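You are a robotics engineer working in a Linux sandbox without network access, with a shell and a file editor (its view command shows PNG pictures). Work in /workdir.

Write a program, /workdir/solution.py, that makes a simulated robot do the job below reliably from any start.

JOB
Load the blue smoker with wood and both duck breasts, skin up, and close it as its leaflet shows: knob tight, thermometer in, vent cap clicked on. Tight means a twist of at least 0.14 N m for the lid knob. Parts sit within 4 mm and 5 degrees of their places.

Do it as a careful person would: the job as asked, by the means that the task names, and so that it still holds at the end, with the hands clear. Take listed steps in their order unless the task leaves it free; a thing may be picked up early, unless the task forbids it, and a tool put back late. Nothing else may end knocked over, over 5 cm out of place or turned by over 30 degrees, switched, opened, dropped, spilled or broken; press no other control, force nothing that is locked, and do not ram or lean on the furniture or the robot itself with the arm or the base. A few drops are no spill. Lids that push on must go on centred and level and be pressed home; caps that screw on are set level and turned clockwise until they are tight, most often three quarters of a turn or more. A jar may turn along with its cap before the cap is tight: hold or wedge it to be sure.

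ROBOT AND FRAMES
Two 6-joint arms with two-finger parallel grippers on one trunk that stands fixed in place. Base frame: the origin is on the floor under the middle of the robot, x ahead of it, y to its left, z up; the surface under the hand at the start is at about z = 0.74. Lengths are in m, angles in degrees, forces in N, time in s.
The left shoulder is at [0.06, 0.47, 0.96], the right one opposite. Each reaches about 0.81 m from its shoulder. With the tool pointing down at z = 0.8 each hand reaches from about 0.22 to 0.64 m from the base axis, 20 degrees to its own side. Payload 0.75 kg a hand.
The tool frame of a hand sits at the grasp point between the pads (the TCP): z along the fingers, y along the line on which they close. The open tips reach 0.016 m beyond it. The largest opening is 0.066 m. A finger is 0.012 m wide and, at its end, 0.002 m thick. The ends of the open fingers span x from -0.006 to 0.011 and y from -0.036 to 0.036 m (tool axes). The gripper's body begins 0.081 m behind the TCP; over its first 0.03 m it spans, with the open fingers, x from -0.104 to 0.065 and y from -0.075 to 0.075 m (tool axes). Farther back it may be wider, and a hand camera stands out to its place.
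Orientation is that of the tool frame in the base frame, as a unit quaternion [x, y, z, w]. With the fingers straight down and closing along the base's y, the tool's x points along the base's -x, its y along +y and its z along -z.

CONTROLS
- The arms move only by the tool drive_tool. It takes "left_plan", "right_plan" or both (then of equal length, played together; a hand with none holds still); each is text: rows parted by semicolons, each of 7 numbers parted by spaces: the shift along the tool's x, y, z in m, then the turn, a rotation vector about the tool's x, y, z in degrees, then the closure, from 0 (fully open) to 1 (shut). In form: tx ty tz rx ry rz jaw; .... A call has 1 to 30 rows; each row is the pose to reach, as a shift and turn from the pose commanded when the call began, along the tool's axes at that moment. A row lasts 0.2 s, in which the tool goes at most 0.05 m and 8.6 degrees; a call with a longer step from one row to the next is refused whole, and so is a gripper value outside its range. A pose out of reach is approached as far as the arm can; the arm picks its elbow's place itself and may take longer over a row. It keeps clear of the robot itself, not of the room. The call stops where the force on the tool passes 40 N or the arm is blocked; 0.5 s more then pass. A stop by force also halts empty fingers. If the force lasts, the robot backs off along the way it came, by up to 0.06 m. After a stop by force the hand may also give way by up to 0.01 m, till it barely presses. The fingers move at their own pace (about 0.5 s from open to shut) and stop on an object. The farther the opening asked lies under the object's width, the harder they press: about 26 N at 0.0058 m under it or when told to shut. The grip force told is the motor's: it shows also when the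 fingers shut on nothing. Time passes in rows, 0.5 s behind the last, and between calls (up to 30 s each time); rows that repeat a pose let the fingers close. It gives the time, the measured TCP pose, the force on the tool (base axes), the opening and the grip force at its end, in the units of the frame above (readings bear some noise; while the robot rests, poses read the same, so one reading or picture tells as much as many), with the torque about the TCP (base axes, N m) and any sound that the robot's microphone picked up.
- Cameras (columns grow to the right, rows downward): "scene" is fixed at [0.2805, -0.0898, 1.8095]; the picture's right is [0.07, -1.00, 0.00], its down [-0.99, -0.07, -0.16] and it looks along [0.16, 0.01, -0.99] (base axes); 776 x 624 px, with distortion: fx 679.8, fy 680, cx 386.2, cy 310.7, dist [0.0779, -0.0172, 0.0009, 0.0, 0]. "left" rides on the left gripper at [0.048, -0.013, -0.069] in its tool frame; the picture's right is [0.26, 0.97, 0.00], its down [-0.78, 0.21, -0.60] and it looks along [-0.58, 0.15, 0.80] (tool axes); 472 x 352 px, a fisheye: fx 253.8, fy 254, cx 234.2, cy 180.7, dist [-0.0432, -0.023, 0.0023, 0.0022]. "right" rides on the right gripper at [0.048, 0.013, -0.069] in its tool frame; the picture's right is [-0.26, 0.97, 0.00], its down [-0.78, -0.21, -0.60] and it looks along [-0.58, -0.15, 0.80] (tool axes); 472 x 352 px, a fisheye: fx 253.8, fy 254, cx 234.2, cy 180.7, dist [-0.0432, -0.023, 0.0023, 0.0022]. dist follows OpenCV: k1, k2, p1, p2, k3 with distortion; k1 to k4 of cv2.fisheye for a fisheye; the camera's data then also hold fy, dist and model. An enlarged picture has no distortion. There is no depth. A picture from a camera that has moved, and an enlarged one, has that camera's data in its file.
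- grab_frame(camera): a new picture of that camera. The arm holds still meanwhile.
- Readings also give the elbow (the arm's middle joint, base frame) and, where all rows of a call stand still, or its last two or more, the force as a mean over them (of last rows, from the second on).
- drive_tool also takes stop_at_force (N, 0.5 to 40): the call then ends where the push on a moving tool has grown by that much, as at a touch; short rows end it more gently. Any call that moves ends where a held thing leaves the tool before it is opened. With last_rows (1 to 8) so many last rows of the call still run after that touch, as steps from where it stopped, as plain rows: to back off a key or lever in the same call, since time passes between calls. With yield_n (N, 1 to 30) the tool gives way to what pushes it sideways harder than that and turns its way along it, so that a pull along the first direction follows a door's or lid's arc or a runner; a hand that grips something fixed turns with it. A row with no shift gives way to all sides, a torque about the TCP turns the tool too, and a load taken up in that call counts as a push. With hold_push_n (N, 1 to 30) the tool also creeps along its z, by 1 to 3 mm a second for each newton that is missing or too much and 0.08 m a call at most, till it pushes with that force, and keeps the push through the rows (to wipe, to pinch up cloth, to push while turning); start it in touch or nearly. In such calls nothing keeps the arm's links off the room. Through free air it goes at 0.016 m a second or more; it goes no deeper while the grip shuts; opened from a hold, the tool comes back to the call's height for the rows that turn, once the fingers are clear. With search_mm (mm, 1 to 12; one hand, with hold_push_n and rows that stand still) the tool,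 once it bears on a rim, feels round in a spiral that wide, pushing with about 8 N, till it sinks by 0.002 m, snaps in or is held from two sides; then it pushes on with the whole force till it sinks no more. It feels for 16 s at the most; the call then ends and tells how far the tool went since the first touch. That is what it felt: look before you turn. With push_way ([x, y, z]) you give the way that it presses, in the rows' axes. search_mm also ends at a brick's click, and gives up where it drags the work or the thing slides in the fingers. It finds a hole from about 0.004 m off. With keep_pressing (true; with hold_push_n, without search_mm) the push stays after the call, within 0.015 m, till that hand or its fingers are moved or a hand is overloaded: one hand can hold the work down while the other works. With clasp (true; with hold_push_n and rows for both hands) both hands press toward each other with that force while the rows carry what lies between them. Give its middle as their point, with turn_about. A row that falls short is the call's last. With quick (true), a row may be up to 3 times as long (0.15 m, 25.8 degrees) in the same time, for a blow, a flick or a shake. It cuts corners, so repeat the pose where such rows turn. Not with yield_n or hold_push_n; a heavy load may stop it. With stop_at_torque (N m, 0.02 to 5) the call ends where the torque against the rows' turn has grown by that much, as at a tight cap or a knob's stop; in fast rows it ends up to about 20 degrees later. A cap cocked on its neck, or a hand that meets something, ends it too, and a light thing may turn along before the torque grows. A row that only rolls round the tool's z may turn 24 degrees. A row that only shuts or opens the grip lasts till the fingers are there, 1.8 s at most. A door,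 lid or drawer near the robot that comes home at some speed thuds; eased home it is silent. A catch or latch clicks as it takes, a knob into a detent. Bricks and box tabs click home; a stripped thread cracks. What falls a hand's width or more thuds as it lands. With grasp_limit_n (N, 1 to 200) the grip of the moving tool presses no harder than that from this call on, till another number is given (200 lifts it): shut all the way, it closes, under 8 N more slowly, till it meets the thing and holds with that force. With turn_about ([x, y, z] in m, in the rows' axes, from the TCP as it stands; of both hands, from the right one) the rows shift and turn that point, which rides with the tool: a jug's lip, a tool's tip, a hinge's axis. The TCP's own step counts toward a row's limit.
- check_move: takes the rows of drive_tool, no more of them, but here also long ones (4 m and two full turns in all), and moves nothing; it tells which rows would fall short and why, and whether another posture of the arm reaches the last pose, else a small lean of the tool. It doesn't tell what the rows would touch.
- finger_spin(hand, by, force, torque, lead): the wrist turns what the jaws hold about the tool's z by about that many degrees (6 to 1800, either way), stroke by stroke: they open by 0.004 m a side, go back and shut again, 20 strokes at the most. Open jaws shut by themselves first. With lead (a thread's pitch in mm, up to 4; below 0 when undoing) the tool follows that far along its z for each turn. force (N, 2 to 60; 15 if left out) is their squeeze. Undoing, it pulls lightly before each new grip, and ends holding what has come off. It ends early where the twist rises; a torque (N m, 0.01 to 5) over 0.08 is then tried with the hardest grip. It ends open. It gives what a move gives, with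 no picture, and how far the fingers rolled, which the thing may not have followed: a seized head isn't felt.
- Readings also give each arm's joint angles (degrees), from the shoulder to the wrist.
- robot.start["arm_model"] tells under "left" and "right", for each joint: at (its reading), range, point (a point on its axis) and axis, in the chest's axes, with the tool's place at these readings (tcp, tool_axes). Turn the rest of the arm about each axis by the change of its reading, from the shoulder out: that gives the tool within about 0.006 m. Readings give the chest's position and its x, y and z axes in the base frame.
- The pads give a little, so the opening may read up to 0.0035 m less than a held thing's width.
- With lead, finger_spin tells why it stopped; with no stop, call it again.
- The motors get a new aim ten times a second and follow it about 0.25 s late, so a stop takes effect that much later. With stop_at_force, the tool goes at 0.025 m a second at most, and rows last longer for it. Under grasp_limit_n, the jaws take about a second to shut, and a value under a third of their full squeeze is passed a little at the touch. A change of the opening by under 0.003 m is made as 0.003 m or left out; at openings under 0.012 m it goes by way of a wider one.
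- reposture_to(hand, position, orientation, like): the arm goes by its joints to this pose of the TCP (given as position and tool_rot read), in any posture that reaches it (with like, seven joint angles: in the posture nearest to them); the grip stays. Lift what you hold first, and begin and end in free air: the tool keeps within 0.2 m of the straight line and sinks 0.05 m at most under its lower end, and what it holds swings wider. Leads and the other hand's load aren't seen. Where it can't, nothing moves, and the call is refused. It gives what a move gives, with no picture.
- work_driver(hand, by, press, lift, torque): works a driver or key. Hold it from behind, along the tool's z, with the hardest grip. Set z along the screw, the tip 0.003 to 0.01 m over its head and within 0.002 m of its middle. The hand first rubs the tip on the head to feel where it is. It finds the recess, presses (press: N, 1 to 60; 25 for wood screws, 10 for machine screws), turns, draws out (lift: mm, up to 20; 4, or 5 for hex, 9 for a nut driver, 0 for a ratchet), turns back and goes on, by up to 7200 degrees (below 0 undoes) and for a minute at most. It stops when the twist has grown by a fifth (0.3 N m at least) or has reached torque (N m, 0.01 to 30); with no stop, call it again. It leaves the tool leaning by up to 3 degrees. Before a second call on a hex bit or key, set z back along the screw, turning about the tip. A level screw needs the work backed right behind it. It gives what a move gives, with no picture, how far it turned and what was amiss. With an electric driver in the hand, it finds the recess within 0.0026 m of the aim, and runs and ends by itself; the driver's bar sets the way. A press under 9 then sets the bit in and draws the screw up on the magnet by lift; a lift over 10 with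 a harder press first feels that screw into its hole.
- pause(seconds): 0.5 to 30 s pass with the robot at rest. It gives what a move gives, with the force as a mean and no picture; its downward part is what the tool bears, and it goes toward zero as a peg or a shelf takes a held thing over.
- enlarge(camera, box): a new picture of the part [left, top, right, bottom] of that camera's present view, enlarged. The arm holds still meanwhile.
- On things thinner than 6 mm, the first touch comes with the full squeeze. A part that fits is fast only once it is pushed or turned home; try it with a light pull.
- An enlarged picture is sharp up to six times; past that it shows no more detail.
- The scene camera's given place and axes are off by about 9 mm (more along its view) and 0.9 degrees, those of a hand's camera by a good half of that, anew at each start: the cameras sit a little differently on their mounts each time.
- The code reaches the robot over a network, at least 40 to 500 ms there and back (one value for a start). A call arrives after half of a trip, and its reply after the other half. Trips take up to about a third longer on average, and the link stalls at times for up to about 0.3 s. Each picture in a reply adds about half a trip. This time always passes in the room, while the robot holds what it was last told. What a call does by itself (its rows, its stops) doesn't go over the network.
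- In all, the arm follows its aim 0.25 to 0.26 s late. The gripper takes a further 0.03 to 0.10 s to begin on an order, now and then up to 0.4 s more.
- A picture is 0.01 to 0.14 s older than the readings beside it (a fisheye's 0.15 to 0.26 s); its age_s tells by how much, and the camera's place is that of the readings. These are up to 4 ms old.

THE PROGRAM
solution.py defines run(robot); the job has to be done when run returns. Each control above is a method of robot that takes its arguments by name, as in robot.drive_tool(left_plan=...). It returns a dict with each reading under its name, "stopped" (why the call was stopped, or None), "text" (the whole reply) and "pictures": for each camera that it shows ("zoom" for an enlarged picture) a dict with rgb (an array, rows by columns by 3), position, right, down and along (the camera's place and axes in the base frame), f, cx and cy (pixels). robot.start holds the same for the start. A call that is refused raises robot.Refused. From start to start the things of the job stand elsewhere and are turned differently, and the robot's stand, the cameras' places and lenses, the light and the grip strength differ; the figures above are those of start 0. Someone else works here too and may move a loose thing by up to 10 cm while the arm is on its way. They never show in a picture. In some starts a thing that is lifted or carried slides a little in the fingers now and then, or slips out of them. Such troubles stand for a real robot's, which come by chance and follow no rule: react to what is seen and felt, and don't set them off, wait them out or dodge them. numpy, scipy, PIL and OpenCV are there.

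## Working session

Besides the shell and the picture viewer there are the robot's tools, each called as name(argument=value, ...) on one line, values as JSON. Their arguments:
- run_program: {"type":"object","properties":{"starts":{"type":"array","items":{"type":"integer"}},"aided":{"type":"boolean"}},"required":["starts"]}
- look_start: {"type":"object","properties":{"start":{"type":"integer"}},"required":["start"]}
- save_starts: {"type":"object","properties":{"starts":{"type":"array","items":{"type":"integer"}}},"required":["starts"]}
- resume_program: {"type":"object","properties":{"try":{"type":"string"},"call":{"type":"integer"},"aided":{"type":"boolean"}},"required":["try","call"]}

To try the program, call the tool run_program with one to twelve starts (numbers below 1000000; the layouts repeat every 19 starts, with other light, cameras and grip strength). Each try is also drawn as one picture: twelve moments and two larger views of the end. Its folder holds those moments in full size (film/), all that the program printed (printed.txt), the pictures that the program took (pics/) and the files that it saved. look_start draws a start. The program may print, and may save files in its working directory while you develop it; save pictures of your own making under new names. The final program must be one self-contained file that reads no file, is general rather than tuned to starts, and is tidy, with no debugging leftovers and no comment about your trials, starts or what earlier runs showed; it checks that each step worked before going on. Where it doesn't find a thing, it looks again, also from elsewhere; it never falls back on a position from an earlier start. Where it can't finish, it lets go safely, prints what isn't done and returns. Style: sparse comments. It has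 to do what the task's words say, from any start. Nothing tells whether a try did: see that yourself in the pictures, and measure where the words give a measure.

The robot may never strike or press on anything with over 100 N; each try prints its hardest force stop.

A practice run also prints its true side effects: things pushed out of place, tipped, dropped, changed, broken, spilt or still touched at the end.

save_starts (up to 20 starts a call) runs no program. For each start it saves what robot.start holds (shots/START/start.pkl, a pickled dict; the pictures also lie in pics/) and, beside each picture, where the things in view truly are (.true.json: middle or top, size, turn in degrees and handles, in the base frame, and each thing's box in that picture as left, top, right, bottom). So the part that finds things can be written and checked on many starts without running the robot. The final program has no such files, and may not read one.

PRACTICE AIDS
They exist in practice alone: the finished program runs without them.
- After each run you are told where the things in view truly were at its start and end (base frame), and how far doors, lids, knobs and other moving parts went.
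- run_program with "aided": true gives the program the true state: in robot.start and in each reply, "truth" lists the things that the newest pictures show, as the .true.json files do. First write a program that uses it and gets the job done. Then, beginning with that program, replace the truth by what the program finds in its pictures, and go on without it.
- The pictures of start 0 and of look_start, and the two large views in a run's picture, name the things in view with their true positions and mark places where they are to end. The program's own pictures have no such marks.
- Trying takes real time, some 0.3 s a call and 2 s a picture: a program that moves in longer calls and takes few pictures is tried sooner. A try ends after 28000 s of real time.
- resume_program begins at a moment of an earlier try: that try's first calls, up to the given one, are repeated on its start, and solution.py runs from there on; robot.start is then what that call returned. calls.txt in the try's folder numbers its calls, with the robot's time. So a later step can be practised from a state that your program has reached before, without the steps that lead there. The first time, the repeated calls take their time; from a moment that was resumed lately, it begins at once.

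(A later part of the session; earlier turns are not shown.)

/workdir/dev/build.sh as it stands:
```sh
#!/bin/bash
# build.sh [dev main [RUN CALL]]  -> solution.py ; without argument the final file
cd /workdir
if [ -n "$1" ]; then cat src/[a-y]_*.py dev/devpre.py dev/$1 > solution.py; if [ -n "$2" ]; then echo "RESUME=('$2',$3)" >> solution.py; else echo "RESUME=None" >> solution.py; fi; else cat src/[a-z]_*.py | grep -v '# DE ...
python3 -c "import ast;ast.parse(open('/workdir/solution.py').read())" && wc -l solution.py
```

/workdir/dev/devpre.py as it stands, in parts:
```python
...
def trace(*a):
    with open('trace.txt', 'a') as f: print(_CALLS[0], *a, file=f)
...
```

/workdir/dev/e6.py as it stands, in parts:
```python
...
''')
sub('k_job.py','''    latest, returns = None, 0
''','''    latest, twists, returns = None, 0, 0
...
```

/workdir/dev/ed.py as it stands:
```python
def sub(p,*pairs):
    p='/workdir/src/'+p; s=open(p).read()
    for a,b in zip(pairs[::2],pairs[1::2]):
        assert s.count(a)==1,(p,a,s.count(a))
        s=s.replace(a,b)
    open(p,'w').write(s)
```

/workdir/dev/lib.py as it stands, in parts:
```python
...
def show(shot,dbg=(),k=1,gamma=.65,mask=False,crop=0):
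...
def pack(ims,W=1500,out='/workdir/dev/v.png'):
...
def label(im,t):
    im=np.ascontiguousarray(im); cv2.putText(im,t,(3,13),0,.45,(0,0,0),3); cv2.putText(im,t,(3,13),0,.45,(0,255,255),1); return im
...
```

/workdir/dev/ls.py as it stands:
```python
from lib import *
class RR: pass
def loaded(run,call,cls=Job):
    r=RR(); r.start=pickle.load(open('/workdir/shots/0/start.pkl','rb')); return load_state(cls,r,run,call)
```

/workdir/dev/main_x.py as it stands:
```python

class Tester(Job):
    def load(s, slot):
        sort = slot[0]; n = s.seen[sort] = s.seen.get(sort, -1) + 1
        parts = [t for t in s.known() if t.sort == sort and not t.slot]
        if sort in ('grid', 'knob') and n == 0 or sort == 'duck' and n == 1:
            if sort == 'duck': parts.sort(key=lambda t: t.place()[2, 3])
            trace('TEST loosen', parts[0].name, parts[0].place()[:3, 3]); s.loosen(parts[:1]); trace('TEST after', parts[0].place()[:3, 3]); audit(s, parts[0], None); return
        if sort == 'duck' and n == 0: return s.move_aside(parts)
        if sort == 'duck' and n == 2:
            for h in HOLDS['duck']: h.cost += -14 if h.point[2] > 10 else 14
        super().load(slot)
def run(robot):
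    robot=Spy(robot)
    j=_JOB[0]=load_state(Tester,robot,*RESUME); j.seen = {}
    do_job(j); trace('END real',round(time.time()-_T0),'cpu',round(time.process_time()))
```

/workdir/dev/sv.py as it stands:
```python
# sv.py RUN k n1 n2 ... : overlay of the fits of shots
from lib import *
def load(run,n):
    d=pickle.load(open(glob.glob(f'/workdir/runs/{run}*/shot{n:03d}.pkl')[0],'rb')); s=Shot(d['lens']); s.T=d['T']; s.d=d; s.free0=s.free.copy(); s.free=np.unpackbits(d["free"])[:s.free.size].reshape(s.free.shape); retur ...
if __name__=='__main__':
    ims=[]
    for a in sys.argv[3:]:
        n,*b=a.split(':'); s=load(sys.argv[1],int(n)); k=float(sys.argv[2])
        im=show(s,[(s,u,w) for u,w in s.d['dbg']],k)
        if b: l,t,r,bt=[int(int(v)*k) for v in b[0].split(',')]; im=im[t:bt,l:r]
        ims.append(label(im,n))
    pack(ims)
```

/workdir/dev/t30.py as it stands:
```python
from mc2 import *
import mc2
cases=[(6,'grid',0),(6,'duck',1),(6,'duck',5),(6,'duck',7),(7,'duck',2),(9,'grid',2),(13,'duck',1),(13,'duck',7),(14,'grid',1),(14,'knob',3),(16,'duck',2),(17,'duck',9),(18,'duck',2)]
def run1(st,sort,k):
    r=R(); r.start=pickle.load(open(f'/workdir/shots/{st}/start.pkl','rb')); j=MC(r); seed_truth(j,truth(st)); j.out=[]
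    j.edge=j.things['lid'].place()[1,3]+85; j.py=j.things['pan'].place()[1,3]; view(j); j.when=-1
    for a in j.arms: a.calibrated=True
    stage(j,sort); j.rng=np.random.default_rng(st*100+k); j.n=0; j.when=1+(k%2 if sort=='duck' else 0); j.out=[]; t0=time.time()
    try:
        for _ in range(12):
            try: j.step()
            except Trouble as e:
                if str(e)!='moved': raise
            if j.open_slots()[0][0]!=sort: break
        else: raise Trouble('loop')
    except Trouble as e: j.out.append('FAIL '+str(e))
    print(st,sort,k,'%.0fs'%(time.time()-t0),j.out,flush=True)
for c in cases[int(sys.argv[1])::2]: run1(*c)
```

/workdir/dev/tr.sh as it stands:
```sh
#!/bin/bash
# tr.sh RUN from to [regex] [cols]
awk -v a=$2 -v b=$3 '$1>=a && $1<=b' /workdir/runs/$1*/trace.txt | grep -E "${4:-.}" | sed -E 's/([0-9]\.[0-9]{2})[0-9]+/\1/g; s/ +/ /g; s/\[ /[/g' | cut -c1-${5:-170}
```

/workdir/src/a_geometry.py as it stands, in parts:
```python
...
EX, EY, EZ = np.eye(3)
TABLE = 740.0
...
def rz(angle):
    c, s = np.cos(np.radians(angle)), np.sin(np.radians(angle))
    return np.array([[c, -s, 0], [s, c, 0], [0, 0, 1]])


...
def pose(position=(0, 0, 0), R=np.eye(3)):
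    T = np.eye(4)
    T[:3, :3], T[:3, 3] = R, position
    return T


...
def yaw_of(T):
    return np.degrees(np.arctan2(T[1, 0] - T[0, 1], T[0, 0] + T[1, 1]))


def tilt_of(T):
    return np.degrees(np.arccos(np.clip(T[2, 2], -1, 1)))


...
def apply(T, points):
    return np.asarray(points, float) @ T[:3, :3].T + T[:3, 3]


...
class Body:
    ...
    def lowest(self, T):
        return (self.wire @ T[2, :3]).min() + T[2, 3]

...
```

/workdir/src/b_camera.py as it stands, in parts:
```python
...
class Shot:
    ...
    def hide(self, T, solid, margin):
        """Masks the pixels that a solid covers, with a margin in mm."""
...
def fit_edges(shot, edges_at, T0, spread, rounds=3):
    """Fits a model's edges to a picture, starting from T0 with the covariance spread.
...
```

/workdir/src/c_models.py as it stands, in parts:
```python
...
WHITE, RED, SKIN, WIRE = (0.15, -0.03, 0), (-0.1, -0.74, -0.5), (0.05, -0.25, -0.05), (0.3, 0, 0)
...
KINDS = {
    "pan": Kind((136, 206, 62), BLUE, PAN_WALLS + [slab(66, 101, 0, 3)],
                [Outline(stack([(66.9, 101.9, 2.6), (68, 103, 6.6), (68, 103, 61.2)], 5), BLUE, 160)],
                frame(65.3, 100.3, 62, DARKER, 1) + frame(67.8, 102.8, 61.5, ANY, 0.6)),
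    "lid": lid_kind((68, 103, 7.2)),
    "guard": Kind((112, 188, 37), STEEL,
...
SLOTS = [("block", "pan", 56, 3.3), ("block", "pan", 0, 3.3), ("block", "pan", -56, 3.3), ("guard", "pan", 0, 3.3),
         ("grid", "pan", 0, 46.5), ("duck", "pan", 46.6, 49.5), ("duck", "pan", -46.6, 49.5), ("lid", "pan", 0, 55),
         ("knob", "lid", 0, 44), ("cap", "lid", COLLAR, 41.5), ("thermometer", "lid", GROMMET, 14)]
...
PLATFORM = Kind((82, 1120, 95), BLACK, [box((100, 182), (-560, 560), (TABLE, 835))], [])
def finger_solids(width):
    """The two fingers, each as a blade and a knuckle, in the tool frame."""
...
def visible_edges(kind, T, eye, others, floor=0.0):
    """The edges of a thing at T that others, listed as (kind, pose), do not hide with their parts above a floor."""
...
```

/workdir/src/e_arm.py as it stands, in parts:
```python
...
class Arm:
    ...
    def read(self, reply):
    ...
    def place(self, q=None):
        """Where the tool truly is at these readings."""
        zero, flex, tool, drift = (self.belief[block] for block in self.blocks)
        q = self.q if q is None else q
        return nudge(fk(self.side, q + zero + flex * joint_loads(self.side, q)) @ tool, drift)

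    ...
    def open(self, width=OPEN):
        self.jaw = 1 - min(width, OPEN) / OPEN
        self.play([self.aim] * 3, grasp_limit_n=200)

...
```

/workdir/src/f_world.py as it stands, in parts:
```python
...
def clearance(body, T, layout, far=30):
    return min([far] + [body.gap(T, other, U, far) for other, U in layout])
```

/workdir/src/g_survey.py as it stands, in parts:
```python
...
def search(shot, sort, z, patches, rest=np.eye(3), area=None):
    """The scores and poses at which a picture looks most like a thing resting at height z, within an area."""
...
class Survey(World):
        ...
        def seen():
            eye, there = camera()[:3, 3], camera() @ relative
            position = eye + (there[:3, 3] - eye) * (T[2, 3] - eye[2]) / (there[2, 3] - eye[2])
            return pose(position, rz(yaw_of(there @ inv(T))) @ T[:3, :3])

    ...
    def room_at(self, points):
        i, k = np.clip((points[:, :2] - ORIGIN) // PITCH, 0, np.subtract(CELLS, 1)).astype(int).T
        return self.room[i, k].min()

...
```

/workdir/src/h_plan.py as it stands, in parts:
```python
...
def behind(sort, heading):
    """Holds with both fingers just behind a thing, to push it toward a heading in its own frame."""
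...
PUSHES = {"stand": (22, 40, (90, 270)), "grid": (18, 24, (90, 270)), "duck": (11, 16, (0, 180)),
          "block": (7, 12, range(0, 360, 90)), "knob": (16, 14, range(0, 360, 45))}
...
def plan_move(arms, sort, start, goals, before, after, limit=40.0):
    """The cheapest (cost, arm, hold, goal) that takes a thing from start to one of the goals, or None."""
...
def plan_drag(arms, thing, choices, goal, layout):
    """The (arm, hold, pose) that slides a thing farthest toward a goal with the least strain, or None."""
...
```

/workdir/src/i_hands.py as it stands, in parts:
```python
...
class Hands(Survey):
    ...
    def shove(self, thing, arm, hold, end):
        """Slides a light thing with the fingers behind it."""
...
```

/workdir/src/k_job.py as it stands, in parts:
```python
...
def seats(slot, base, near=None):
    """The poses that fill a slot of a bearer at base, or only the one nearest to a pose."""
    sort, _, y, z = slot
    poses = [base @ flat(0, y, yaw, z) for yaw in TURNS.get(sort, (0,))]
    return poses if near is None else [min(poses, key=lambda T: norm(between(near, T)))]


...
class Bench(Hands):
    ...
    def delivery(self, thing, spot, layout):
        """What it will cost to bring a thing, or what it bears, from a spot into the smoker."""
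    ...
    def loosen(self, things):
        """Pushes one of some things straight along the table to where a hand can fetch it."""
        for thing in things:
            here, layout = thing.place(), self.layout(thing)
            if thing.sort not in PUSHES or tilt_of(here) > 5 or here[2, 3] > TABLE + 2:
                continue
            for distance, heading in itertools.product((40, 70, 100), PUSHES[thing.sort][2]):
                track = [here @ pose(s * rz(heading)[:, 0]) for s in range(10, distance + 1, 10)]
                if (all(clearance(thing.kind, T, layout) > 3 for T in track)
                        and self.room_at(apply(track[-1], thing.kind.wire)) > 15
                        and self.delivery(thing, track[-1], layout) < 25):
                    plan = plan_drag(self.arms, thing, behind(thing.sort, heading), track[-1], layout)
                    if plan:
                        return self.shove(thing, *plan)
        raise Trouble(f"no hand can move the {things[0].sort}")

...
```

```bash
cd /workdir/dev; python3 - <<'E'
from ed import sub
sub('k_job.py',
'''        for thing in things:
            here, layout = thing.place(), self.layout(thing)
            if thing.sort not in PUSHES or tilt_of(here) > 5 or here[2, 3] > TABLE + 2:
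                continue
            for distance, heading in itertools.product((40, 70, 100), PUSHES[thing.sort][2]):
                track = [here @ pose(s * rz(heading)[:, 0]) for s in range(10, distance + 1, 10)]
                if (all(clearance(thing.kind, T, layout) > 3 for T in track)
                        and self.room_at(apply(track[-1], thing.kind.wire)) > 15
                        and self.delivery(thing, track[-1], layout) < 25):
                    plan = plan_drag(self.arms, thing, behind(thing.sort, heading), track[-1], layout)
                    if plan:
                        return self.shove(thing, *plan)
''','''        options = []
        for thing in things:
            here, layout = thing.place(), self.layout(thing)
            if thing.sort not in PUSHES or tilt_of(here) > 5 or here[2, 3] > TABLE + 2:
                continue
            for distance, heading in itertools.product((25, 50, 80), PUSHES[thing.sort][2]):
                track = [here @ pose(s * rz(heading)[:, 0]) for s in np.linspace(8, distance, 8)]
                if (all(clearance(thing.kind, T, layout) > 3 for T in track)
                        and self.room_at(apply(track[-1], thing.kind.wire)) > 5):
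                    options.append((self.delivery(thing, track[-1], layout) + distance / 10, thing, heading, track[-1]))
        for cost, thing, heading, goal in sorted(options, key=lambda option: option[0]):
            plan = cost < np.inf and plan_drag(self.arms, thing, behind(thing.sort, heading), goal, self.layout(thing))
            if plan:
                return self.shove(thing, *plan)
''')
E
python3 - <<'E'
from ls import *
j=loaded('045',499); g=j.things['grid']; here=g.place(); lay=j.layout(g); print(here[:3,3],yaw_of(here))
for h in (90,270):
    for d in (25,50,80):
        T=here@pose(d*rz(h)[:,0]); p=plan_drag(j.arms,g,behind('grid',h),T,lay); print(h,d,T[:2,3],clearance(g.kind,T,lay),j.room_at(apply(T,g.kind.wire)),j.delivery(g,T,lay),p and (p[0].name,p[1].note,p[2][:2,3]))
print(plan_move(j.arms,'grid',here,seats(SLOTS[4],j.things['pan'].place()),lay,lay))
E
(python3 t30.py 0 > o1.txt 2>&1 &); python3 t30.py 1 > o2.txt 2>&1; sleep 5; cat o1.txt o2.txt | cut -c1-150
```

```text
[ 652.22 -260.12  740.48] -83.44579043396106
90 25 [ 677.06 -257.26] 30 17.190000534057617 inf ('right', (93, 25, 0), array([ 668.78, -258.22]))
90 50 [ 701.89 -254.41] 30 19.100000381469727 inf ('right', (93, 25, 0), array([ 668.78, -258.22]))
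90 80 [ 731.7  -250.99] 30 25.405799865722656 inf ('right', (93, 25, 0), array([ 672.09, -257.83]))
270 25 [ 627.38 -262.97] 30 9.550000190734863 4.312060244746068 ('right', (90, 30, 0), array([ 627.38, -262.97]))
270 50 [ 602.55 -265.82] 30 5.730000019073486 1.3572899508343648 ('right', (90, 30, 0), array([ 602.55, -265.82]))
270 80 [ 572.74 -269.25] 30 3.819999933242798 0.0907005306632341 ('right', (89, 30, 0), array([ 572.74, -269.25]))
None
6 grid 0 0s ['**grid>(617,-93)**', 'shove grid r(94, 41, 0)(567,-94)', 'gr:r(25, 10)48/94']
6 duck 5 2s ['du:l(0, 8)116/63', '**duck 2>(335,199)**', 'shove duck 2 l(0, 0, 0)(332,249)', 'du:l(0, 8)120/79']
7 duck 2 2s ['**duck 2>(325,128)**', 'du:l(10, 8)111/60', 'shove duck 2 l(0, 10, 0)(324,178)', 'du:l(5, 8)113/70']
13 duck 1 2s ['du:l(5, 8)106/66', '**duck 1>(450,319)**', 'shove duck 1 l(0, 0, 0)(450,399)', 'du:l(5, 8)110/81']
14 grid 1 0s ['**grid>(619,-73)**', 'shove grid r(96, 40, 0)(569,-73)', 'gr:r(30, 10)47/100']
16 duck 2 1s ['**duck 1>(309,281)**', 'du:l(0, 8)102/66', 'du:l(0, 8)129/81']
18 duck 2 0s ['**duck 2>(499,-20)**', 'du:l(35, 4.5)102/51', 'du:r(25, 4.5)49/130']
6 duck 1 2s ['du:l(0, 8)116/63', '**duck 2>(333,180)**', 'shove duck 2 l(0, 0, 0)(334,230)', 'du:l(10, 8)122/90']
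6 duck 7 2s ['du:l(0, 8)116/63', '**duck 2>(337,207)**', 'shove duck 2 l(0, 0, 0)(335,232)', 'du:l(15, 8)126/95']
9 grid 2 0s ['**grid>(618,-58)**', 'shove grid r(96, 40, 0)(538,-59)', 'gr:r(25, 10)51/96']
13 duck 7 2s ['du:l(5, 8)106/66', '**duck 1>(451,338)**', 'shove duck 1 l(0, 0, 0)(452,388)', 'du:l(6, 4.5)112/83']
14 knob 3 5s ['**knob>(231,-104)**', 'shove knob r(88, 27, 0)(256,-108)', 'kn:r(0, 8)106/65']
17 duck 9 1s ['du:r(15, 8)61/102', '**duck 1>(443,205)**', 'shove duck 1 l(180, 0, 0)(444,155)', 'du:l(15, 8)91/59']
```

```bash
cd /workdir/dev; ./build.sh main_x.py 044_start131 482
```

```text
2400 solution.py
```

resume_program(try="044_start131", call=482, aided=true)

```text
start 131: the program ran to its end; ended at 1665 s after 673 calls; force stops 0; side effects: none; picture: runs/046_start131/film.png
truly, at the start (base frame, m): smoker pan middle [0.608, 0.077, 0.771], turned -90.0 degrees; cherry wood block middle [0.365, -0.125, 0.748], turned 10.0 degrees; cherry wood block middle [0.309, -0.303, 0.748], turned -113.0 degrees; cherry wood block middle [0.444, -0.169, 0.748], turned 41.0 degrees; drip guard middle [0.611, -0.098, 0.758], turned -81.0 degrees; wire smoker grid middle [0.616, -0.251, 0.755], turned 91.0 degrees; cured duck breast middle [0.358, 0.196, 0.761], turned -93.0 degrees; cured duck breast middle [0.356, 0.052, 0.761], turned -89.0 degrees; smoker lid middle [0.593, 0.253, 0.766], turned -99.0 degrees; lid thermometer middle [0.439, -0.046, 0.772], turned -99.0 degrees; lid knob middle [0.38, -0.258, 0.754], turned 130.0 degrees; vent cap middle [0.433, -0.086, 0.788], turned 81.0 degrees; thermometer stand middle [0.436, -0.064, 0.76], turned -99.0 degrees; narrow meat board middle [0.357, 0.124, 0.744],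 turned -91.0 degrees; smoked duck chunk middle [0.449, -0.374, 0.762], turned 99.0 degrees; smoked duck chunk middle [0.523, -0.374, 0.762], turned 90.0 degrees
truly, at the end (base frame, m): smoker pan middle [0.295, -0.105, 0.771], turned -89.0 degrees; smoker lid middle [0.295, -0.104, 0.821], turned -89.0 degrees; lid thermometer middle [0.378, -0.102, 0.835], turned -89.0 degrees; lid knob middle [0.295, -0.104, 0.849], turned 81.0 degrees; vent cap middle [0.225, -0.106, 0.844], turned 93.0 degrees; narrow meat board middle [0.358, 0.124, 0.744], turned -90.0 degrees
Setback: the right arm stopped: stopped in row 6 (right hand): the held thing left the tool; the commanded pose is now the measured one.
The grid is 2.9 mm and 0.2 degrees off its place.
Setback: the grid is not where it was.
Setback: the fingers closed to 0 mm on the grid.
Setback: the grid is not where it was.
Setback: the fingers closed to 0 mm on the grid.
Setback: the grid stands otherwise than planned.
The smoker is loaded and closed.
```

```bash
cd /workdir/dev; ./tr.sh 046 480 1200 "GRASP|TEST|!!!|MERIT|INSPECT|REST" 130 | head -50; grep -A1 "TEST after" ../runs/046*/trace.txt | grep AUDIT; python3 fin.py 046
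```

```text
484 INSPECT guard 0.96 [-1.3 0.6 3.4] 1.4 0.0
484 TEST loosen grid [616.1 -259. 740.4]
484 GRASP grid right (91, 18, 0) [616.1 -259. 740.4]
495 TEST after [599.8 -258.7 740.4]
499 INSPECT guard 0.96 [-1.3 0.6 3.3] 1.4 0.0
499 GRASP grid right (0, 15, 10) [599.8 -258.7 740.4]
516 !!! the right arm stopped: stopped in row 6 (right hand): the held thing left the tool; the commanded pose is now the measured
523 MERIT grid 0.71 0.33
524 INSPECT guard 0.96 [-1.3 0.6 3.3] 1.4 0.0
524 GRASP grid right (0, 10, 10) [600.4 -259.8 740. ]
551 REST grid 6.94
568 REST grid 10.34
589 REST grid -0.42
598 INSPECT grid 0.5 [-1.5 -2.4 46.4] 2.9 0.2
598 GRASP grid right (0, 0, 10) [294.6 -106.3 786.8]
605 !!! the grid is not where it was 
610 MERIT grid 0.58 0.33
611 GRASP grid right (0, 5, 10) [294.6 -106.4 786.9]
622 !!! the fingers closed to 0 mm on the grid 
628 GRASP grid right (0, 5, 10) [288.1 -106.8 786.9]
633 !!! the grid is not where it was 
638 GRASP grid right (180, 5, 10) [287.7 -106.7 786.9]
652 !!! the fingers closed to 0 mm on the grid 
658 MERIT grid 0.61 0.33
659 GRASP grid right (0, 10, 10) [281.2 -106.6 784.3]
666 !!! the grid stands otherwise than planned 
671 GRASP grid right (0, 10, 10) [301.6 -106.4 790.5]
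710 REST grid 0.36
719 INSPECT grid 0.59 [-2. 0.9 46.4] 2.2 0.0
719 GRASP duck 1 left (0, 0, 8) [365.4 192.1 747.9]
752 INSPECT grid 0.6 [-1.5 0.9 46.4] 1.8 0.1
752 TEST loosen duck 1 [275. 209.4 740.1]
752 GRASP duck 1 left (0, 5, 0) [275. 209.4 740.1]
763 TEST after [276.1 229.6 740.1]
767 INSPECT grid 0.63 [-1.5 0.9 46.4] 1.8 0.1
767 GRASP duck 2 right (0, 15, 8) [358.6 48.9 748. ]
811 REST duck 0.05
833 INSPECT duck 2 0.74 [-0.6 45.8 49.5] 1.0 0.7
833 GRASP duck 1 left (0, 15, 8) [276. 229.6 740.1]
868 REST duck -0.33
878 INSPECT duck 1 0.62 [-0.1 -45. 49.5] 1.6 0.3
878 INSPECT duck 2 0.78 [-0.9 45.8 49.5] 1.2 0.8
878 GRASP lid left (30, 20, 10) [597.3 248.6 739.9]
921 REST lid 2.25
929 TEST loosen knob [377.9 -260.7 739.7]
929 GRASP knob right (0, 0, 0) [377.9 -260.7 739.7]
940 TEST after [399.6 -260.9 739.6]
944 GRASP knob right (0, 0, 8) [399.6 -260.9 739.6]
975 REST knob -2.01
982 INSPECT knob 0.84 [0.1 -0.1 43.9] 0.1 0.0
495   AUDIT grid vs world err [ 0.7 -8.7  0.4] yaw -0.6 tilt est 0.1 true 0 
763   AUDIT duck 1 vs world err [ 2.1 -2.4  0.1] yaw -0.5 tilt est 0.0 true 0 
940   AUDIT knob vs world err [-1.4 -2.9 -0.4] yaw 53.9 tilt est 0.0 true 0 
046_start131 gu 1.0/0 gr 2.3/0 du 2.1/1 du 1.1/0 kn 0.0/0 ca 0.5/0 th 0.8/0 stand 215/2 tw [0.55]
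```

```bash
cd /workdir/dev; ./tr.sh 046 524 672 "GRASP|look|fit grid|AUDIT grid|!!!|SURVEY|MERIT|REST|LEVEL|INSPECT|as " 140 | sed -E 's/ q \[.*//; s/sd \[.*//' | head -120
```

```text
524 INSPECT guard 0.96 [-1.3 0.6 3.3] 1.4 0.0
524 GRASP grid right (0, 10, 10) [600.4 -259.8 740. ]
527 look right #17 at [601.4 -265.1 915.5]
527 fit grid ok 0.92 250 [0. -0.4 0.6 -0. -0. -0. ] 
529 look right #18 at [599.4 -265.9 820.3]
529 fit grid ok 0.93 196 [-0.1 -0.2 0.5 0. -0.1 -0. ] 
529 fit grid ok 0.65 144 [0. -0.1 0.2 0. -0.1 0. ] 
529 fit grid ok 0.69 151 [-0.4 -0.1 0.3 -0. -0. -0. ] 
531 look right #19 at [599.3 -264.9 788.9]
531 fit grid ok 0.92 172 [-0.2 -0.2 0.1 0. -0. 0.1] 
531 fit grid ok 0.64 126 [-0.2 -0.2 0.1 0. -0. 0.1] 
531 fit grid ok 0.71 134 [-0.2 -0.1 0. 0. 0. 0.2] 
534 look right #20 at [599. -265.8 766.5]
534 fit grid ok 0.89 150 [0. -0.3 0. 0. -0.1 0.1] 
534 fit grid ok 0.64 109 [0. -0.3 0. 0. -0.1 0.1] 
534 fit grid ok 0.67 112 [0. -0.3 0. -0. 0. 0.1] 
534 AUDIT grid vs world err [0.1 -8.1 0. ] yaw -1.3 tilt est 0.0 true 0 
537 look right #21 at [600.3 -265.7 789.2]
537 fit grid ok 0.94 135 [0.4 -0.1 0.2 0. -2.6 -0.4] 
541 look right #22 at [297.1 -102.9 843.9]
541 fit grid ok 0.53 78 [0. 0.1 0.2 0.1 0.2 -0.1] 
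541 AUDIT grid vs pan err [-0.1 0.7 0.8] yaw -0.1 tilt est 0.0 true 0 true rel [1. 1. 77.] yaw 0.0
542 fit grid ok 0.5 26 [-2.5 -0.3 0. -0. -0. -0.1] 
542 AUDIT grid vs pan err [-2.8 0.4 0.6] yaw -0.2 tilt est 0.0 true 0 true rel [1. 1. 77.] yaw 0.0
546 look right #24 at [298.1 -102. 831.3]
546 fit grid ok 0.46 65 [1.2 0. 0. -0.1 -0.1 0. ] 
546 fit grid ok 0.47 67 [1.2 0. -0.1 -0.1 -0.2 -0. ] 
546 fit grid ok 0.5 81 [1.7 0.2 0.5 -0.1 0.4 -0.1] 
546 fit grid ok 0.52 83 [1.8 0.1 0.3 -0.2 0.4 -0.2] 
546 AUDIT grid vs pan err [-2.8 0.2 0.1] yaw 0.2 tilt est 0.4 true 0 true rel [0.1 3. 65. ] yaw 0.0
547 fit grid BAD 0.49 27 [-5.1 -0.1 0.5 0. -0.1 -0.2] 
547 AUDIT grid vs pan err [-2.9 0.2 0.1] yaw 0.1 tilt est 0.4 true 0 true rel [0.1 3. 65. ] yaw 0.0
551 REST grid 6.94
555 look right #26 at [297.1 -102.7 832.5]
555 fit grid ok 0.64 91 [0.4 0.2 0.6 0.2 0.3 -0. ] 
555 AUDIT grid vs pan err [-2.7 -0.1 0.7] yaw 0.1 tilt est 0.6 true 1 true rel [0.1 3. 66. ] yaw 0.0
556 fit grid ok 0.51 29 [-5.6 0. 0.6 -0. -0.1 -0.1] 
556 AUDIT grid vs pan err [-8.4 -0.1 0.9] yaw 0.1 tilt est 0.4 true 1 true rel [0.1 3. 66. ] yaw 0.0
559 look right #28 at [301.6 -103.1 833.5]
559 fit grid ok 0.49 53 [-0.9 0.2 0.2 -0.1 0.4 -0.1] 
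559 fit grid ok 0.69 73 [0.4 1.4 3.1 -0.4 -0.4 -0.1] 
559 fit grid ok 0.39 47 [-0.3 -2.1 -7. 0.3 0.7 -0.3] 
559 fit grid ok 0.41 53 [1.7 -2.5 -6.8 0.3 2.1 -0.3] 
559 AUDIT grid vs pan err [-7.9 1.9 3.8] yaw 0.0 tilt est 0.8 true 1 true rel [1.1 8. 67. ] yaw 0.0
560 fit grid ok 0.51 33 [-6.2 -1.6 0.4 -0. -0.3 0.1] 
560 AUDIT grid vs pan err [-14. 0.4 3.7] yaw 0.1 tilt est 1.1 true 1 true rel [1.1 8. 67. ] yaw 0.0
563 look right #30 at [307.3 -103. 828.5]
563 fit grid BAD 0.28 37 [-0.8 0.4 0.5 0.4 0.4 0.1] 
563 fit grid ok 0.56 63 [-1. 0.3 -0.8 0.4 1.7 -0.5] 
563 fit grid ok 0.57 67 [-1. 0.3 -1.1 0.2 2. -0.6] 
563 fit grid ok 0.4 50 [1.1 -2.6 -11. -0.3 -2. 0.5] 
563 AUDIT grid vs pan err [-14.2 -0.2 3. ] yaw -0.7 tilt est 1.5 true 1 true rel [0.2 14. 62. ] yaw 0.0
564 fit grid ok 0.51 37 [-5.2 0.1 0.2 -0.3 -0. 0.7] 
564 AUDIT grid vs pan err [-19.2 -0.1 2.8] yaw 0.0 tilt est 1.3 true 1 true rel [0.2 14. 62. ] yaw 0.0
568 REST grid 10.34
573 look right #32 at [311.2 -102.1 830.5]
573 fit grid ok 0.48 52 [0.2 0.1 -0.7 -0.1 0. 0. ] 
573 fit grid ok 0.49 51 [0.1 -0.9 -0.8 -0.2 -0. 0. ] 
573 fit grid ok 0.55 56 [-1.1 -2.8 -5.2 -0.1 1.9 0. ] 
573 fit grid ok 0.59 71 [2.4 -3.5 -5.2 -0.2 4.3 0.3] 
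573 AUDIT grid vs pan err [-18.9 0.6 2.2] yaw 0.0 tilt est 0.4 true 1 true rel [0.3 18. 64. ] yaw 0.0
574 fit grid BAD 0.46 36 [-4.6 -0.9 0.3 -0. -0.1 -0. ] 
574 AUDIT grid vs pan err [-18.7 0.7 2.2] yaw -0.0 tilt est 0.4 true 1 true rel [0.3 18. 64. ] yaw 0.0
578 look right #34 at [312.4 -101.9 830.6]
578 fit grid ok 0.38 40 [-0.6 -0.9 0.3 0.1 0.1 -0. ] 
578 fit grid ok 0.51 53 [0.9 -0.2 2.3 -0.2 -0.2 0.2] 
578 fit grid ok 0.61 69 [-2. -2.7 -4.4 -0. 2.1 0.3] 
578 fit grid ok 0.69 90 [-6.7 -1.9 -4.1 -0.1 -1. -0. ] 
578 AUDIT grid vs pan err [-19.9 -1.8 -2.1] yaw 0.1 tilt est 2.4 true 1 true rel [0.3 19. 64. ] yaw 0.0
579 fit grid ok 0.51 42 [-3.7 1.8 -0. -0.1 -0.5 -0.2] 
579 AUDIT grid vs pan err [-23.7 -0. -2.4] yaw -0.1 tilt est 1.9 true 1 true rel [0.3 19. 64. ] yaw 0.0
583 look right #36 at [316.5 -102. 836.6]
583 fit grid ok 0.37 46 [-0.4 -0.1 -0.1 -0. 0.3 -0. ] 
583 fit grid ok 0.46 54 [-0.4 -0.9 -0.2 -0.1 0.3 -0. ] 
583 fit grid ok 0.45 54 [-0.5 -0.9 -0.2 -0.1 0.3 0.1] 
583 fit grid ok 0.53 62 [-4. -2.9 -5.5 -0.1 1.3 -0.1] 
583 AUDIT grid vs pan err [-27.3 -4.2 -8.4] yaw -0.1 tilt est 1.6 true 2 true rel [-0.6 24. 70. ] yaw 0.0
584 fit grid BAD 0.4 25 [-1.5 2.9 -0.1 -0.1 -0. -0.1] 
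584 AUDIT grid vs pan err [-27.2 -4.2 -8.4] yaw -0.1 tilt est 1.6 true 2 true rel [-0.6 24. 70. ] yaw 0.0
589 REST grid -0.42
590 look right #38 at [321. -100.1 821.5]
590 fit grid ok 0.5 63 [2.2 -0.2 -6. 0.5 -3.8 -0.1] 
590 LEVEL grid -0.4 [-2.8 -2.8] 3.5
590 AUDIT grid vs pan err [-25.2 -3.7 -14.8] yaw -0.3 tilt est 3.5 true 5 true rel [-1.5 28. 55. ] yaw 0.0
594 look right #39 at [320.5 -99.4 871.8]
594 fit grid ok 0.38 40 [8.2 -0.1 -0.6 0. -0.2 0. ] 
594 fit grid ok 0.37 39 [8.4 -0.2 -0.6 0.1 -0.2 -0.2] 
594 AUDIT grid vs pan err [-16.5 -3.7 -8.6] yaw -0.2 tilt est 0.2 true 5 true rel [-1.5 28. 55. ] yaw 0.0
597 SURVEY #40
598 fit grid ok 0.41 92 [-2.7 3.1 0.2 -0. -0. -0.1] 
598 fit grid ok 0.5 90 [-14. 3.3 0. -0. -0. 0.5] 
598 INSPECT grid 0.5 [-1.5 -2.4 46.4] 2.9 0.2
598 AUDIT grid vs pan err [-30.4 -0.4 -8.6] yaw 0.2 tilt est 0.2 true 5 true rel [-1.5 28. 55. ] yaw 0.0
598 GRASP grid right (0, 0, 10) [294.6 -106.3 786.8]
601 look right #42 at [295.3 -103.2 915.9]
601 fit grid BAD 0.26 48 [0.8 0.2 1.2 0. -0.1 -0. ] 
603 look right #43 at [295.3 -103.7 867.4]
603 fit grid BAD 0.12 26 [-0. -0.1 -0. 0. -0. 0. ] 
603 fit grid ok 0.41 61 [-4.4 -0.3 -1.4 -0. 0.2 -0.5] 
605 look right #44 at [291.6 -103.4 835.8]
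605 fit grid BAD 0.26 41 [0.9 0.1 0.2 -0. -0.1 0.1] 
605 fit grid BAD 0.28 46 [1.1 0.3 2.6 -0.1 -0.2 0.4] 
605 !!! the grid is not where it was 
608 SURVEY #45
608 fit grid BAD 0.29 67 [0.4 0.2 -0. 0. 0. 0.2] 
609 fit grid BAD 0.37 87 [2.2 0.3 0.1 0. 0. 0.3] 
610 fit grid BAD 0.39 64 [-1.8 -4.3 0.1 -0. -0. -1.7] 
610 fit grid ok 0.51 96 [-13.8 3.3 0.3 0. -0. -1.4] 
610 fit grid BAD 0.33 56 [3.3 -3.9 -0.1 -0. -0. -1.6] 
610 as 0 [295.9 -110. 786.9] pan True 0.65 -> [294.2 -106.3 786.9] 0
610 fit grid ok 0.58 121 [-17.3 3.7 2.6 0.2 -10.3 -1.6] 
610 fit grid ok 0.56 122 [-15.7 3.5 4.6 -0.7 -2.4 -1.4] 
610 fit grid ok 0.49 89 [0.5 4.2 6.6 0.3 -2.1 -1.5] 
610 as 0 [297.4 -110.2 780.7] None False 0.54 -> [280.3 -106.5 782.8] 10
610 fit grid BAD 0.25 14 [12.6 -1.6 0.9 0.5 9.3 -1.4] 
610 as 0 [307.6 -111.5 740. ] None False -0.04 -> [307.6 -111.5 740. ] 0
610 fit grid ok 0.43 92 [-8.6 5.4 5.2 0.1 -1.3 -2.4] 
610 fit grid ok 0.51 118 [-15.5 4.6 -1.7 2.2 0.5 -2.1] 
610 fit grid ok 0.49 112 [8.4 5.7 0.2 2.6 0.6 -2.1] 
610 as 15 [301.3 -110.7 802. ] None False 0.47 -> [297.6 -105.5 802. ] 13
```

```bash
cd /workdir/dev; python3 - <<'E'
from sv import *
ims=[]
for n,k in ((23,.6),(25,.6),(27,.6),(22,1),(24,1),(41,.6)):
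    s=load('046',n); ims.append(label(show(s,[(s,u,w) for u,w in s.d['dbg']],k,mask=True),str(n))); print(n,s.size)
pack(ims)
E
```

```text
23 [776 628]
25 [776 628]
27 [776 628]
22 [472 352]
24 [472 352]
41 [776 628]
```

View /workdir/dev/v.png

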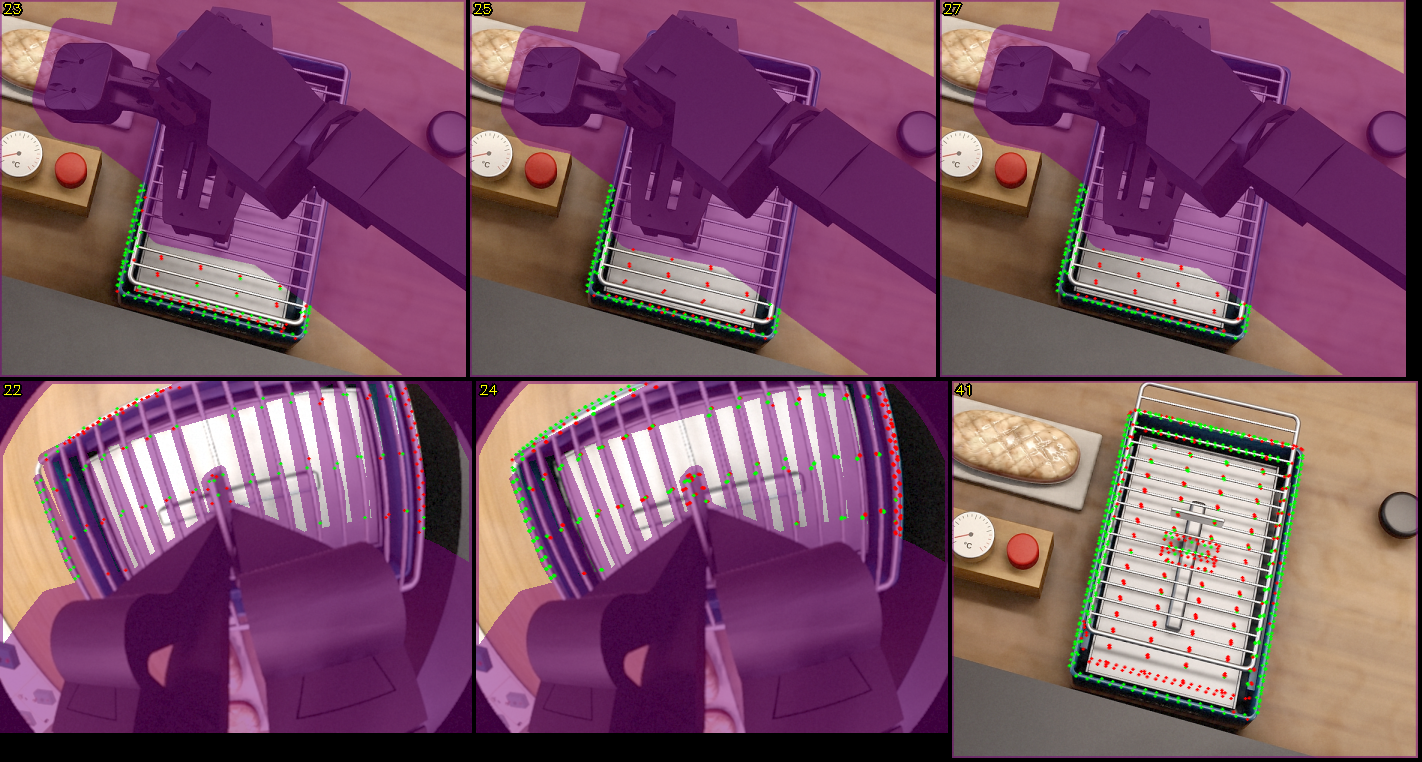

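```bash
cd /workdir/dev; cat > st2.py <<'E'
import glob,re,numpy as np,sys
num=lambda s:[float(x) for x in re.findall(r'-?\d+\.?\d*',s)]
rows={}
for d in sorted(sum((glob.glob(f'/workdir/runs/{p}*/trace.txt') for p in sys.argv[1:]),[])):
    L=open(d).read().split('\n')
    for i,l in enumerate(L):
        if ' zoom #' in l and 'AUDIT' in L[i-1] and 'vs pan' in L[i-1] and 'INSPECT' not in L[i-2]:
            s=L[i-1].split()[2]; j=i+1; fit=None
            while 'AUDIT' not in L[j] and j<i+5:
                if f'fit {s}' in L[j]: fit=L[j]
                j+=1
            if 'AUDIT' not in L[j] or not fit or 'vs pan' not in L[j]: continue
            e0=num(L[i-1].split('err')[1])[:4]; e1=num(L[j].split('err')[1])[:4]; sh,c=num(re.split('ok|BAD',fit)[1])[:2]
            rows.setdefault(s,[]).append([' ok ' in fit,sh,c,np.hypot(*e0[:2]),np.hypot(*e1[:2]),abs(e0[3]),abs(e1[3])])
for s,r in rows.items():
    r=np.array(r); print(s,len(r))
    for name,m in (('rejected',r[:,0]==0),('share<.6',(r[:,0]==1)&(r[:,1]<.6)),('share .6-.7',(r[:,0]==1)&(r[:,1]>=.6)&(r[:,1]<.7)),('share>.7',(r[:,0]==1)&(r[:,1]>=.7)),('count<30',(r[:,0]==1)&(r[:,2]<30)),('count 30-60',(r[:,0]==1)&(r[:,2]>=30)&(r[:,2]<60)),('count>60',(r[:,0]==1)&(r[:,2]>=60))):
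        if m.any(): print('   %-12s n %3d  before rms %.1f max %.1f  after rms %.1f max %.1f  yaw %.1f -> %.1f'%(name,m.sum(),np.sqrt((r[m,3]**2).mean()),r[m,3].max(),np.sqrt((r[m,4]**2).mean()),r[m,4].max(),np.sqrt((r[m,5]**2).mean()),np.sqrt((r[m,6]**2).mean())))
E
python3 st2.py 035 036 040 044; grep -h "INSPECT grid" ../runs/0{36,40,44}*/trace.txt | awk '{print $4}' | sort -n | tr '\n' ' '
```

```text
guard 198
   rejected     n   2  before rms 1.6 max 1.7  after rms 1.7 max 1.9  yaw 0.1 -> 0.1
   share<.6     n   2  before rms 0.9 max 1.2  after rms 0.7 max 0.8  yaw 0.2 -> 0.2
   share .6-.7  n   3  before rms 1.4 max 2.4  after rms 1.5 max 2.6  yaw 0.6 -> 0.4
   share>.7     n 191  before rms 1.4 max 7.5  after rms 1.6 max 8.3  yaw 0.4 -> 0.4
   count<30     n  66  before rms 1.1 max 2.8  after rms 1.3 max 3.3  yaw 0.5 -> 0.5
   count 30-60  n 121  before rms 1.3 max 4.3  after rms 1.4 max 4.5  yaw 0.4 -> 0.4
   count>60     n   9  before rms 3.2 max 7.5  after rms 3.6 max 8.3  yaw 0.5 -> 0.5
grid 99
   rejected     n  15  before rms 1.5 max 2.1  after rms 1.4 max 2.1  yaw 1.4 -> 1.4
   share<.6     n  32  before rms 2.1 max 6.6  after rms 1.8 max 4.9  yaw 1.5 -> 1.5
   share .6-.7  n  25  before rms 2.1 max 5.3  after rms 2.0 max 5.0  yaw 2.0 -> 1.9
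   share>.7     n  27  before rms 1.1 max 2.0  after rms 1.0 max 1.8  yaw 0.4 -> 0.4
   count<30     n   7  before rms 1.1 max 1.8  after rms 0.8 max 1.3  yaw 0.3 -> 0.3
   count 30-60  n  19  before rms 1.0 max 2.1  after rms 0.9 max 1.8  yaw 0.2 -> 0.2
   count>60     n  58  before rms 2.1 max 6.6  after rms 1.9 max 5.0  yaw 1.7 -> 1.7
lid 108
   share<.6     n   1  before rms 0.4 max 0.4  after rms 0.5 max 0.5  yaw 1.0 -> 1.0
   share .6-.7  n   3  before rms 1.2 max 1.6  after rms 4.3 max 7.0  yaw 0.7 -> 0.8
   share>.7     n 104  before rms 1.4 max 4.3  after rms 1.4 max 4.6  yaw 0.4 -> 0.4
   count<30     n   6  before rms 1.6 max 2.7  after rms 3.3 max 7.0  yaw 0.4 -> 0.6
   count 30-60  n  44  before rms 1.5 max 4.3  after rms 1.5 max 4.6  yaw 0.4 -> 0.4
   count>60     n  58  before rms 1.3 max 3.6  after rms 1.3 max 3.9  yaw 0.4 -> 0.4
duck 38
   rejected     n  22  before rms 1.7 max 3.7  after rms 1.7 max 3.7  yaw 0.9 -> 1.0
   share<.6     n   1  before rms 0.6 max 0.6  after rms 0.5 max 0.5  yaw 0.6 -> 0.6
   share .6-.7  n  11  before rms 1.2 max 1.5  after rms 1.4 max 1.9  yaw 0.9 -> 0.8
   share>.7     n   4  before rms 0.8 max 1.3  after rms 0.9 max 1.4  yaw 0.3 -> 0.4
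   count<30     n  16  before rms 1.1 max 1.5  after rms 1.2 max 1.9  yaw 0.8 -> 0.7
0.48 0.49 0.51 0.51 0.51 0.51 0.51 0.52 0.53 0.53 0.53 0.54 0.55 0.56 0.57 0.57 0.59 0.61 0.61 0.62 0.62 0.63 0.63 0.63 0.64 0.64 0.65 0.67 0.67 0.68 0.82 
```

```bash
cd /workdir/dev; cat > st3.py <<'E'
import glob,re,numpy as np,sys
num=lambda s:[float(x) for x in re.findall(r'-?\d+\.?\d*',s)]
rows={}
for d in sorted(sum((glob.glob(f'/workdir/runs/{p}*/trace.txt') for p in sys.argv[1:]),[])):
    L=open(d).read().split('\n'); k=0
    for i,l in enumerate(L):
        if 'GRASP' in l: k=0
        if ' zoom #' in l and 'AUDIT' in L[i-1] and 'vs pan' in L[i-1] and 'INSPECT' not in L[i-2]:
            s=L[i-1].split()[2]; j=i+1; fit=None
            while 'AUDIT' not in L[j] and j<i+5:
                if f'fit {s}' in L[j]: fit=L[j]
                j+=1
            if 'AUDIT' not in L[j] or not fit or 'vs pan' not in L[j]: continue
            e0=num(L[i-1].split('err')[1])[:4]; e1=num(L[j].split('err')[1])[:4]; sh,c=num(re.split('ok|BAD',fit)[1])[:2]
            rows.setdefault((s,min(k,1)),[]).append([np.hypot(*e0[:2]),np.hypot(*e1[:2])]); k+=1
            if max(np.hypot(*e0[:2]),np.hypot(*e1[:2]))>3.4 or abs(e1[3])>2: print(d.split('/')[3],l.split()[0],l.split()[-1],s,k,sh,c,e0,e1)
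for s,r in sorted(rows.items()):
    r=np.array(r); print(s,len(r),np.sqrt((r**2).mean(0)).round(2),np.median(r,0).round(2))
E
python3 st3.py 036 040 044
```

```text
036_start100 403 #133 grid 1 0.58 79.0 [0.4, -3.9, -0.9, -0.4] [0.3, -2.6, -0.9, -0.8]
036_start100 412 #137 grid 3 0.47 69.0 [1.2, -1.6, -1.1, -3.4] [1.2, -1.6, -1.1, -3.4]
036_start100 417 #139 grid 4 0.46 68.0 [1.5, 0.8, -1.6, -3.6] [1.5, 0.8, -1.6, -3.6]
036_start100 422 #141 grid 5 0.57 78.0 [1.8, 0.6, -1.3, -4.0] [1.7, 0.6, -1.3, -4.1]
036_start100 430 #143 grid 6 0.6 69.0 [3.9, 3.6, -0.5, -5.5] [3.7, 3.4, -0.6, -5.4]
036_start100 433 #145 grid 7 0.6 72.0 [3.2, 3.4, 0.3, -5.4] [3.0, 3.4, 0.3, -5.4]
036_start100 439 #147 grid 8 0.57 68.0 [2.7, 3.8, -0.1, -5.0] [3.0, 3.6, -0.2, -4.8]
036_start100 447 #149 grid 9 0.53 62.0 [2.8, 3.9, -0.8, -4.9] [3.1, 3.8, -0.8, -5.0]
036_start100 453 #151 grid 10 0.6 68.0 [2.6, 3.0, -0.6, -5.1] [2.4, 3.0, -0.6, -5.1]
036_start100 498 #165 grid 1 0.6 83.0 [0.7, -4.6, -0.9, -1.1] [0.9, -3.5, -1.6, -1.4]
036_start101 618 #212 lid 1 0.7 36.0 [-1.6, -0.4, -1.3, -0.3] [-4.6, -0.1, -1.4, -0.1]
036_start101 621 #214 lid 2 0.83 40.0 [-4.2, -0.7, -2.0, -0.0] [-3.5, -0.5, -2.0, -0.0]
036_start101 625 #216 lid 3 0.83 36.0 [-3.7, -0.1, -1.6, 0.0] [-2.1, -0.2, -1.5, 0.1]
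036_start103 437 #141 guard 9 0.98 32.0 [3.5, 1.1, 1.1, 0.9] [3.6, 1.1, 1.1, 1.0]
036_start103 442 #143 guard 10 0.98 32.0 [3.7, 1.0, 1.0, 0.9] [4.0, 1.0, 1.0, 1.0]
036_start103 447 #145 guard 11 0.98 32.0 [3.9, 1.8, 1.0, 0.9] [4.1, 1.8, 1.0, 1.0]
036_start104 601 #183 guard 3 0.83 64.0 [-0.2, 1.8, -1.3, 0.0] [0.3, 4.2, -1.9, 0.1]
036_start104 606 #185 guard 4 0.87 67.0 [0.1, 4.9, -1.0, -0.0] [-0.0, 5.1, -1.0, -0.2]
036_start104 611 #187 guard 5 0.87 71.0 [-0.1, 7.5, -2.1, -1.3] [0.2, 8.3, -2.0, -1.4]
036_start105 487 #154 grid 5 0.59 66.0 [0.4, -6.6, 2.4, -0.9] [0.1, -2.9, 3.0, -0.5]
036_start32 508 #174 duck 3 0.98 10.0 [-0.7, -3.6, -2.8, -1.1] [-0.7, -3.6, -2.8, -1.1]
036_start35 659 #204 lid 1 0.6 22.0 [-0.4, -0.9, -1.0, 0.8] [-7.0, -0.5, -1.4, 1.1]
044_start127 366 #111 guard 1 0.89 32.0 [-0.3, 0.9, -0.5, 0.1] [0.3, 3.9, -0.6, -0.1]
044_start127 369 #113 guard 2 0.9 32.0 [0.4, 1.2, -0.7, -0.1] [0.7, 3.8, -0.8, 0.0]
044_start128 586 #188 lid 3 0.82 56.0 [-1.4, -2.2, 1.0, 0.1] [-3.2, -1.9, 2.0, 0.0]
044_start128 591 #190 lid 4 0.96 69.0 [-3.2, -1.7, 0.7, 0.2] [-2.0, -2.0, 0.7, 0.1]
044_start128 596 #192 lid 5 0.84 60.0 [-2.1, -2.1, 0.5, -0.0] [-3.4, -1.9, 0.6, -0.1]
044_start131 548 #177 duck 2 0.66 12.0 [-0.2, 1.6, -2.0, 2.2] [0.8, 1.6, -1.0, 2.2]
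('duck', 0) 9 [1.35 1.35] [0.89 0.89]
('duck', 1) 23 [1.59 1.66] [1.1  1.14]
('grid', 0) 29 [1.67 1.29] [1.26 0.89]
('grid', 1) 58 [2.03 1.84] [1.12 1.08]
('guard', 0) 30 [1.19 1.48] [0.98 0.81]
('guard', 1) 152 [1.46 1.65] [0.76 0.87]
('lid', 0) 29 [1.11 1.88] [0.8  0.67]
('lid', 1) 72 [1.52 1.47] [0.86 0.82]
```

```bash
cd /workdir/dev; cat > t31.py <<'E'
from sv import *
import lib
num=lambda s:[float(x) for x in re.findall(r'-?\d+\.?\d*',s)]
def cases():
    out=[]
    for d in sorted(glob.glob('/workdir/runs/04[04]*/trace.txt')):
        L=open(d).read().split('\n'); n=None; seen=set()
        for i,l in enumerate(L):
            m=re.search(r'(look \w+|zoom) #(\d+)',l)
            if m: n=int(m.group(2)); kind=m.group(1)[:4]
            if 'AUDIT grid vs pan' in l:
                k='insp' if 'INSPECT' in L[i-1] else kind
                if k not in seen and norm(num(l.split('err')[1])[:3])<2: seen.add(k); out.append((k,d.split('/')[3],n))
    return out
def share(s,T,sd):
    st=s.d['state']; others=[(PLATFORM,pose(6*EX))]+[(KINDS[k],U) for n,(k,U,p) in st.items() if n!='grid' and norm((U-T)[:3,3])<330]
    if s.fisheye:
        s.free=s.free0.copy(); q,w,P=s.d['arms'][st['grid'][2]=='right']
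        for f in finger_solids(w): s.hide(P,f,1.2)
    return fit_edges(s,lambda U:visible_edges(KINDS['grid'],U,s.T[:3,3],others,KINDS['grid'].lowest(T)+1),T,np.diag(np.square(sd)),2)
def test(C,tag):
    for k in ('look','zoom','insp'):
        R=[]
        for kk,run,n in C:
            if kk!=k: continue
            s=load(run,n); T=s.d['state']['grid'][1]; sd=[1.5,1.5,1,.5,.5,.7]
            R.append([share(s,T@pose(y*EY),sd)[2] for y in (0,-6,6,-12,12,-24,24)])
        R=np.array(R); print(tag,k,len(R),'true min/med %.2f %.2f'%(R[:,0].min(),np.median(R[:,0])),'false med',np.median(R[:,1:],0),'max',R[:,1:].max(0),'margin min %.2f'%(R[:,0]-R[:,3:].max(1)).min(),flush=True)
if __name__=='__main__':
    C=cases(); test(C,'old'); KINDS['guard'].tone=WIRE; test(C,'any')
    KINDS['guard'].tone=(.6,0,0); test(C,'dark')
E
python3 t31.py
```

```text
old look 20 true min/med 0.42 0.65 false med [0.54 0.59 0.52 0.47 0.55 0.48] max [0.7  0.68 0.64 0.57 0.71 0.66] margin min -0.13
old zoom 19 true min/med 0.30 0.65 false med [0.6  0.64 0.47 0.5  0.42 0.42] max [0.76 0.75 0.71 0.7  0.66 0.63] margin min -0.16
old insp 20 true min/med 0.45 0.59 false med [0.57 0.56 0.46 0.44 0.47 0.41] max [0.8  0.84 0.6  0.55 0.58 0.57] margin min -0.05
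any look 20 true min/med 0.44 0.68 false med [0.54 0.58 0.53 0.47 0.53 0.48] max [0.71 0.72 0.63 0.55 0.68 0.66] margin min -0.09
any zoom 19 true min/med 0.32 0.68 false med [0.6  0.66 0.45 0.49 0.45 0.42] max [0.8  0.79 0.7  0.61 0.78 0.59] margin min -0.13
any insp 20 true min/med 0.52 0.61 false med [0.58 0.58 0.46 0.48 0.48 0.47] max [0.83 0.88 0.75 0.57 0.65 0.59] margin min -0.05
dark look 20 true min/med 0.39 0.59 false med [0.57 0.58 0.45 0.41 0.47 0.43] max [0.65 0.66 0.6  0.64 0.64 0.57] margin min -0.10
dark zoom 19 true min/med 0.25 0.54 false med [0.47 0.47 0.4  0.39 0.45 0.39] max [0.66 0.69 0.66 0.72 0.73 0.84] margin min -0.19
dark insp 20 true min/med 0.41 0.50 false med [0.4  0.42 0.45 0.45 0.49 0.46] max [0.63 0.67 0.67 0.67 0.62 0.59] margin min -0.17
```

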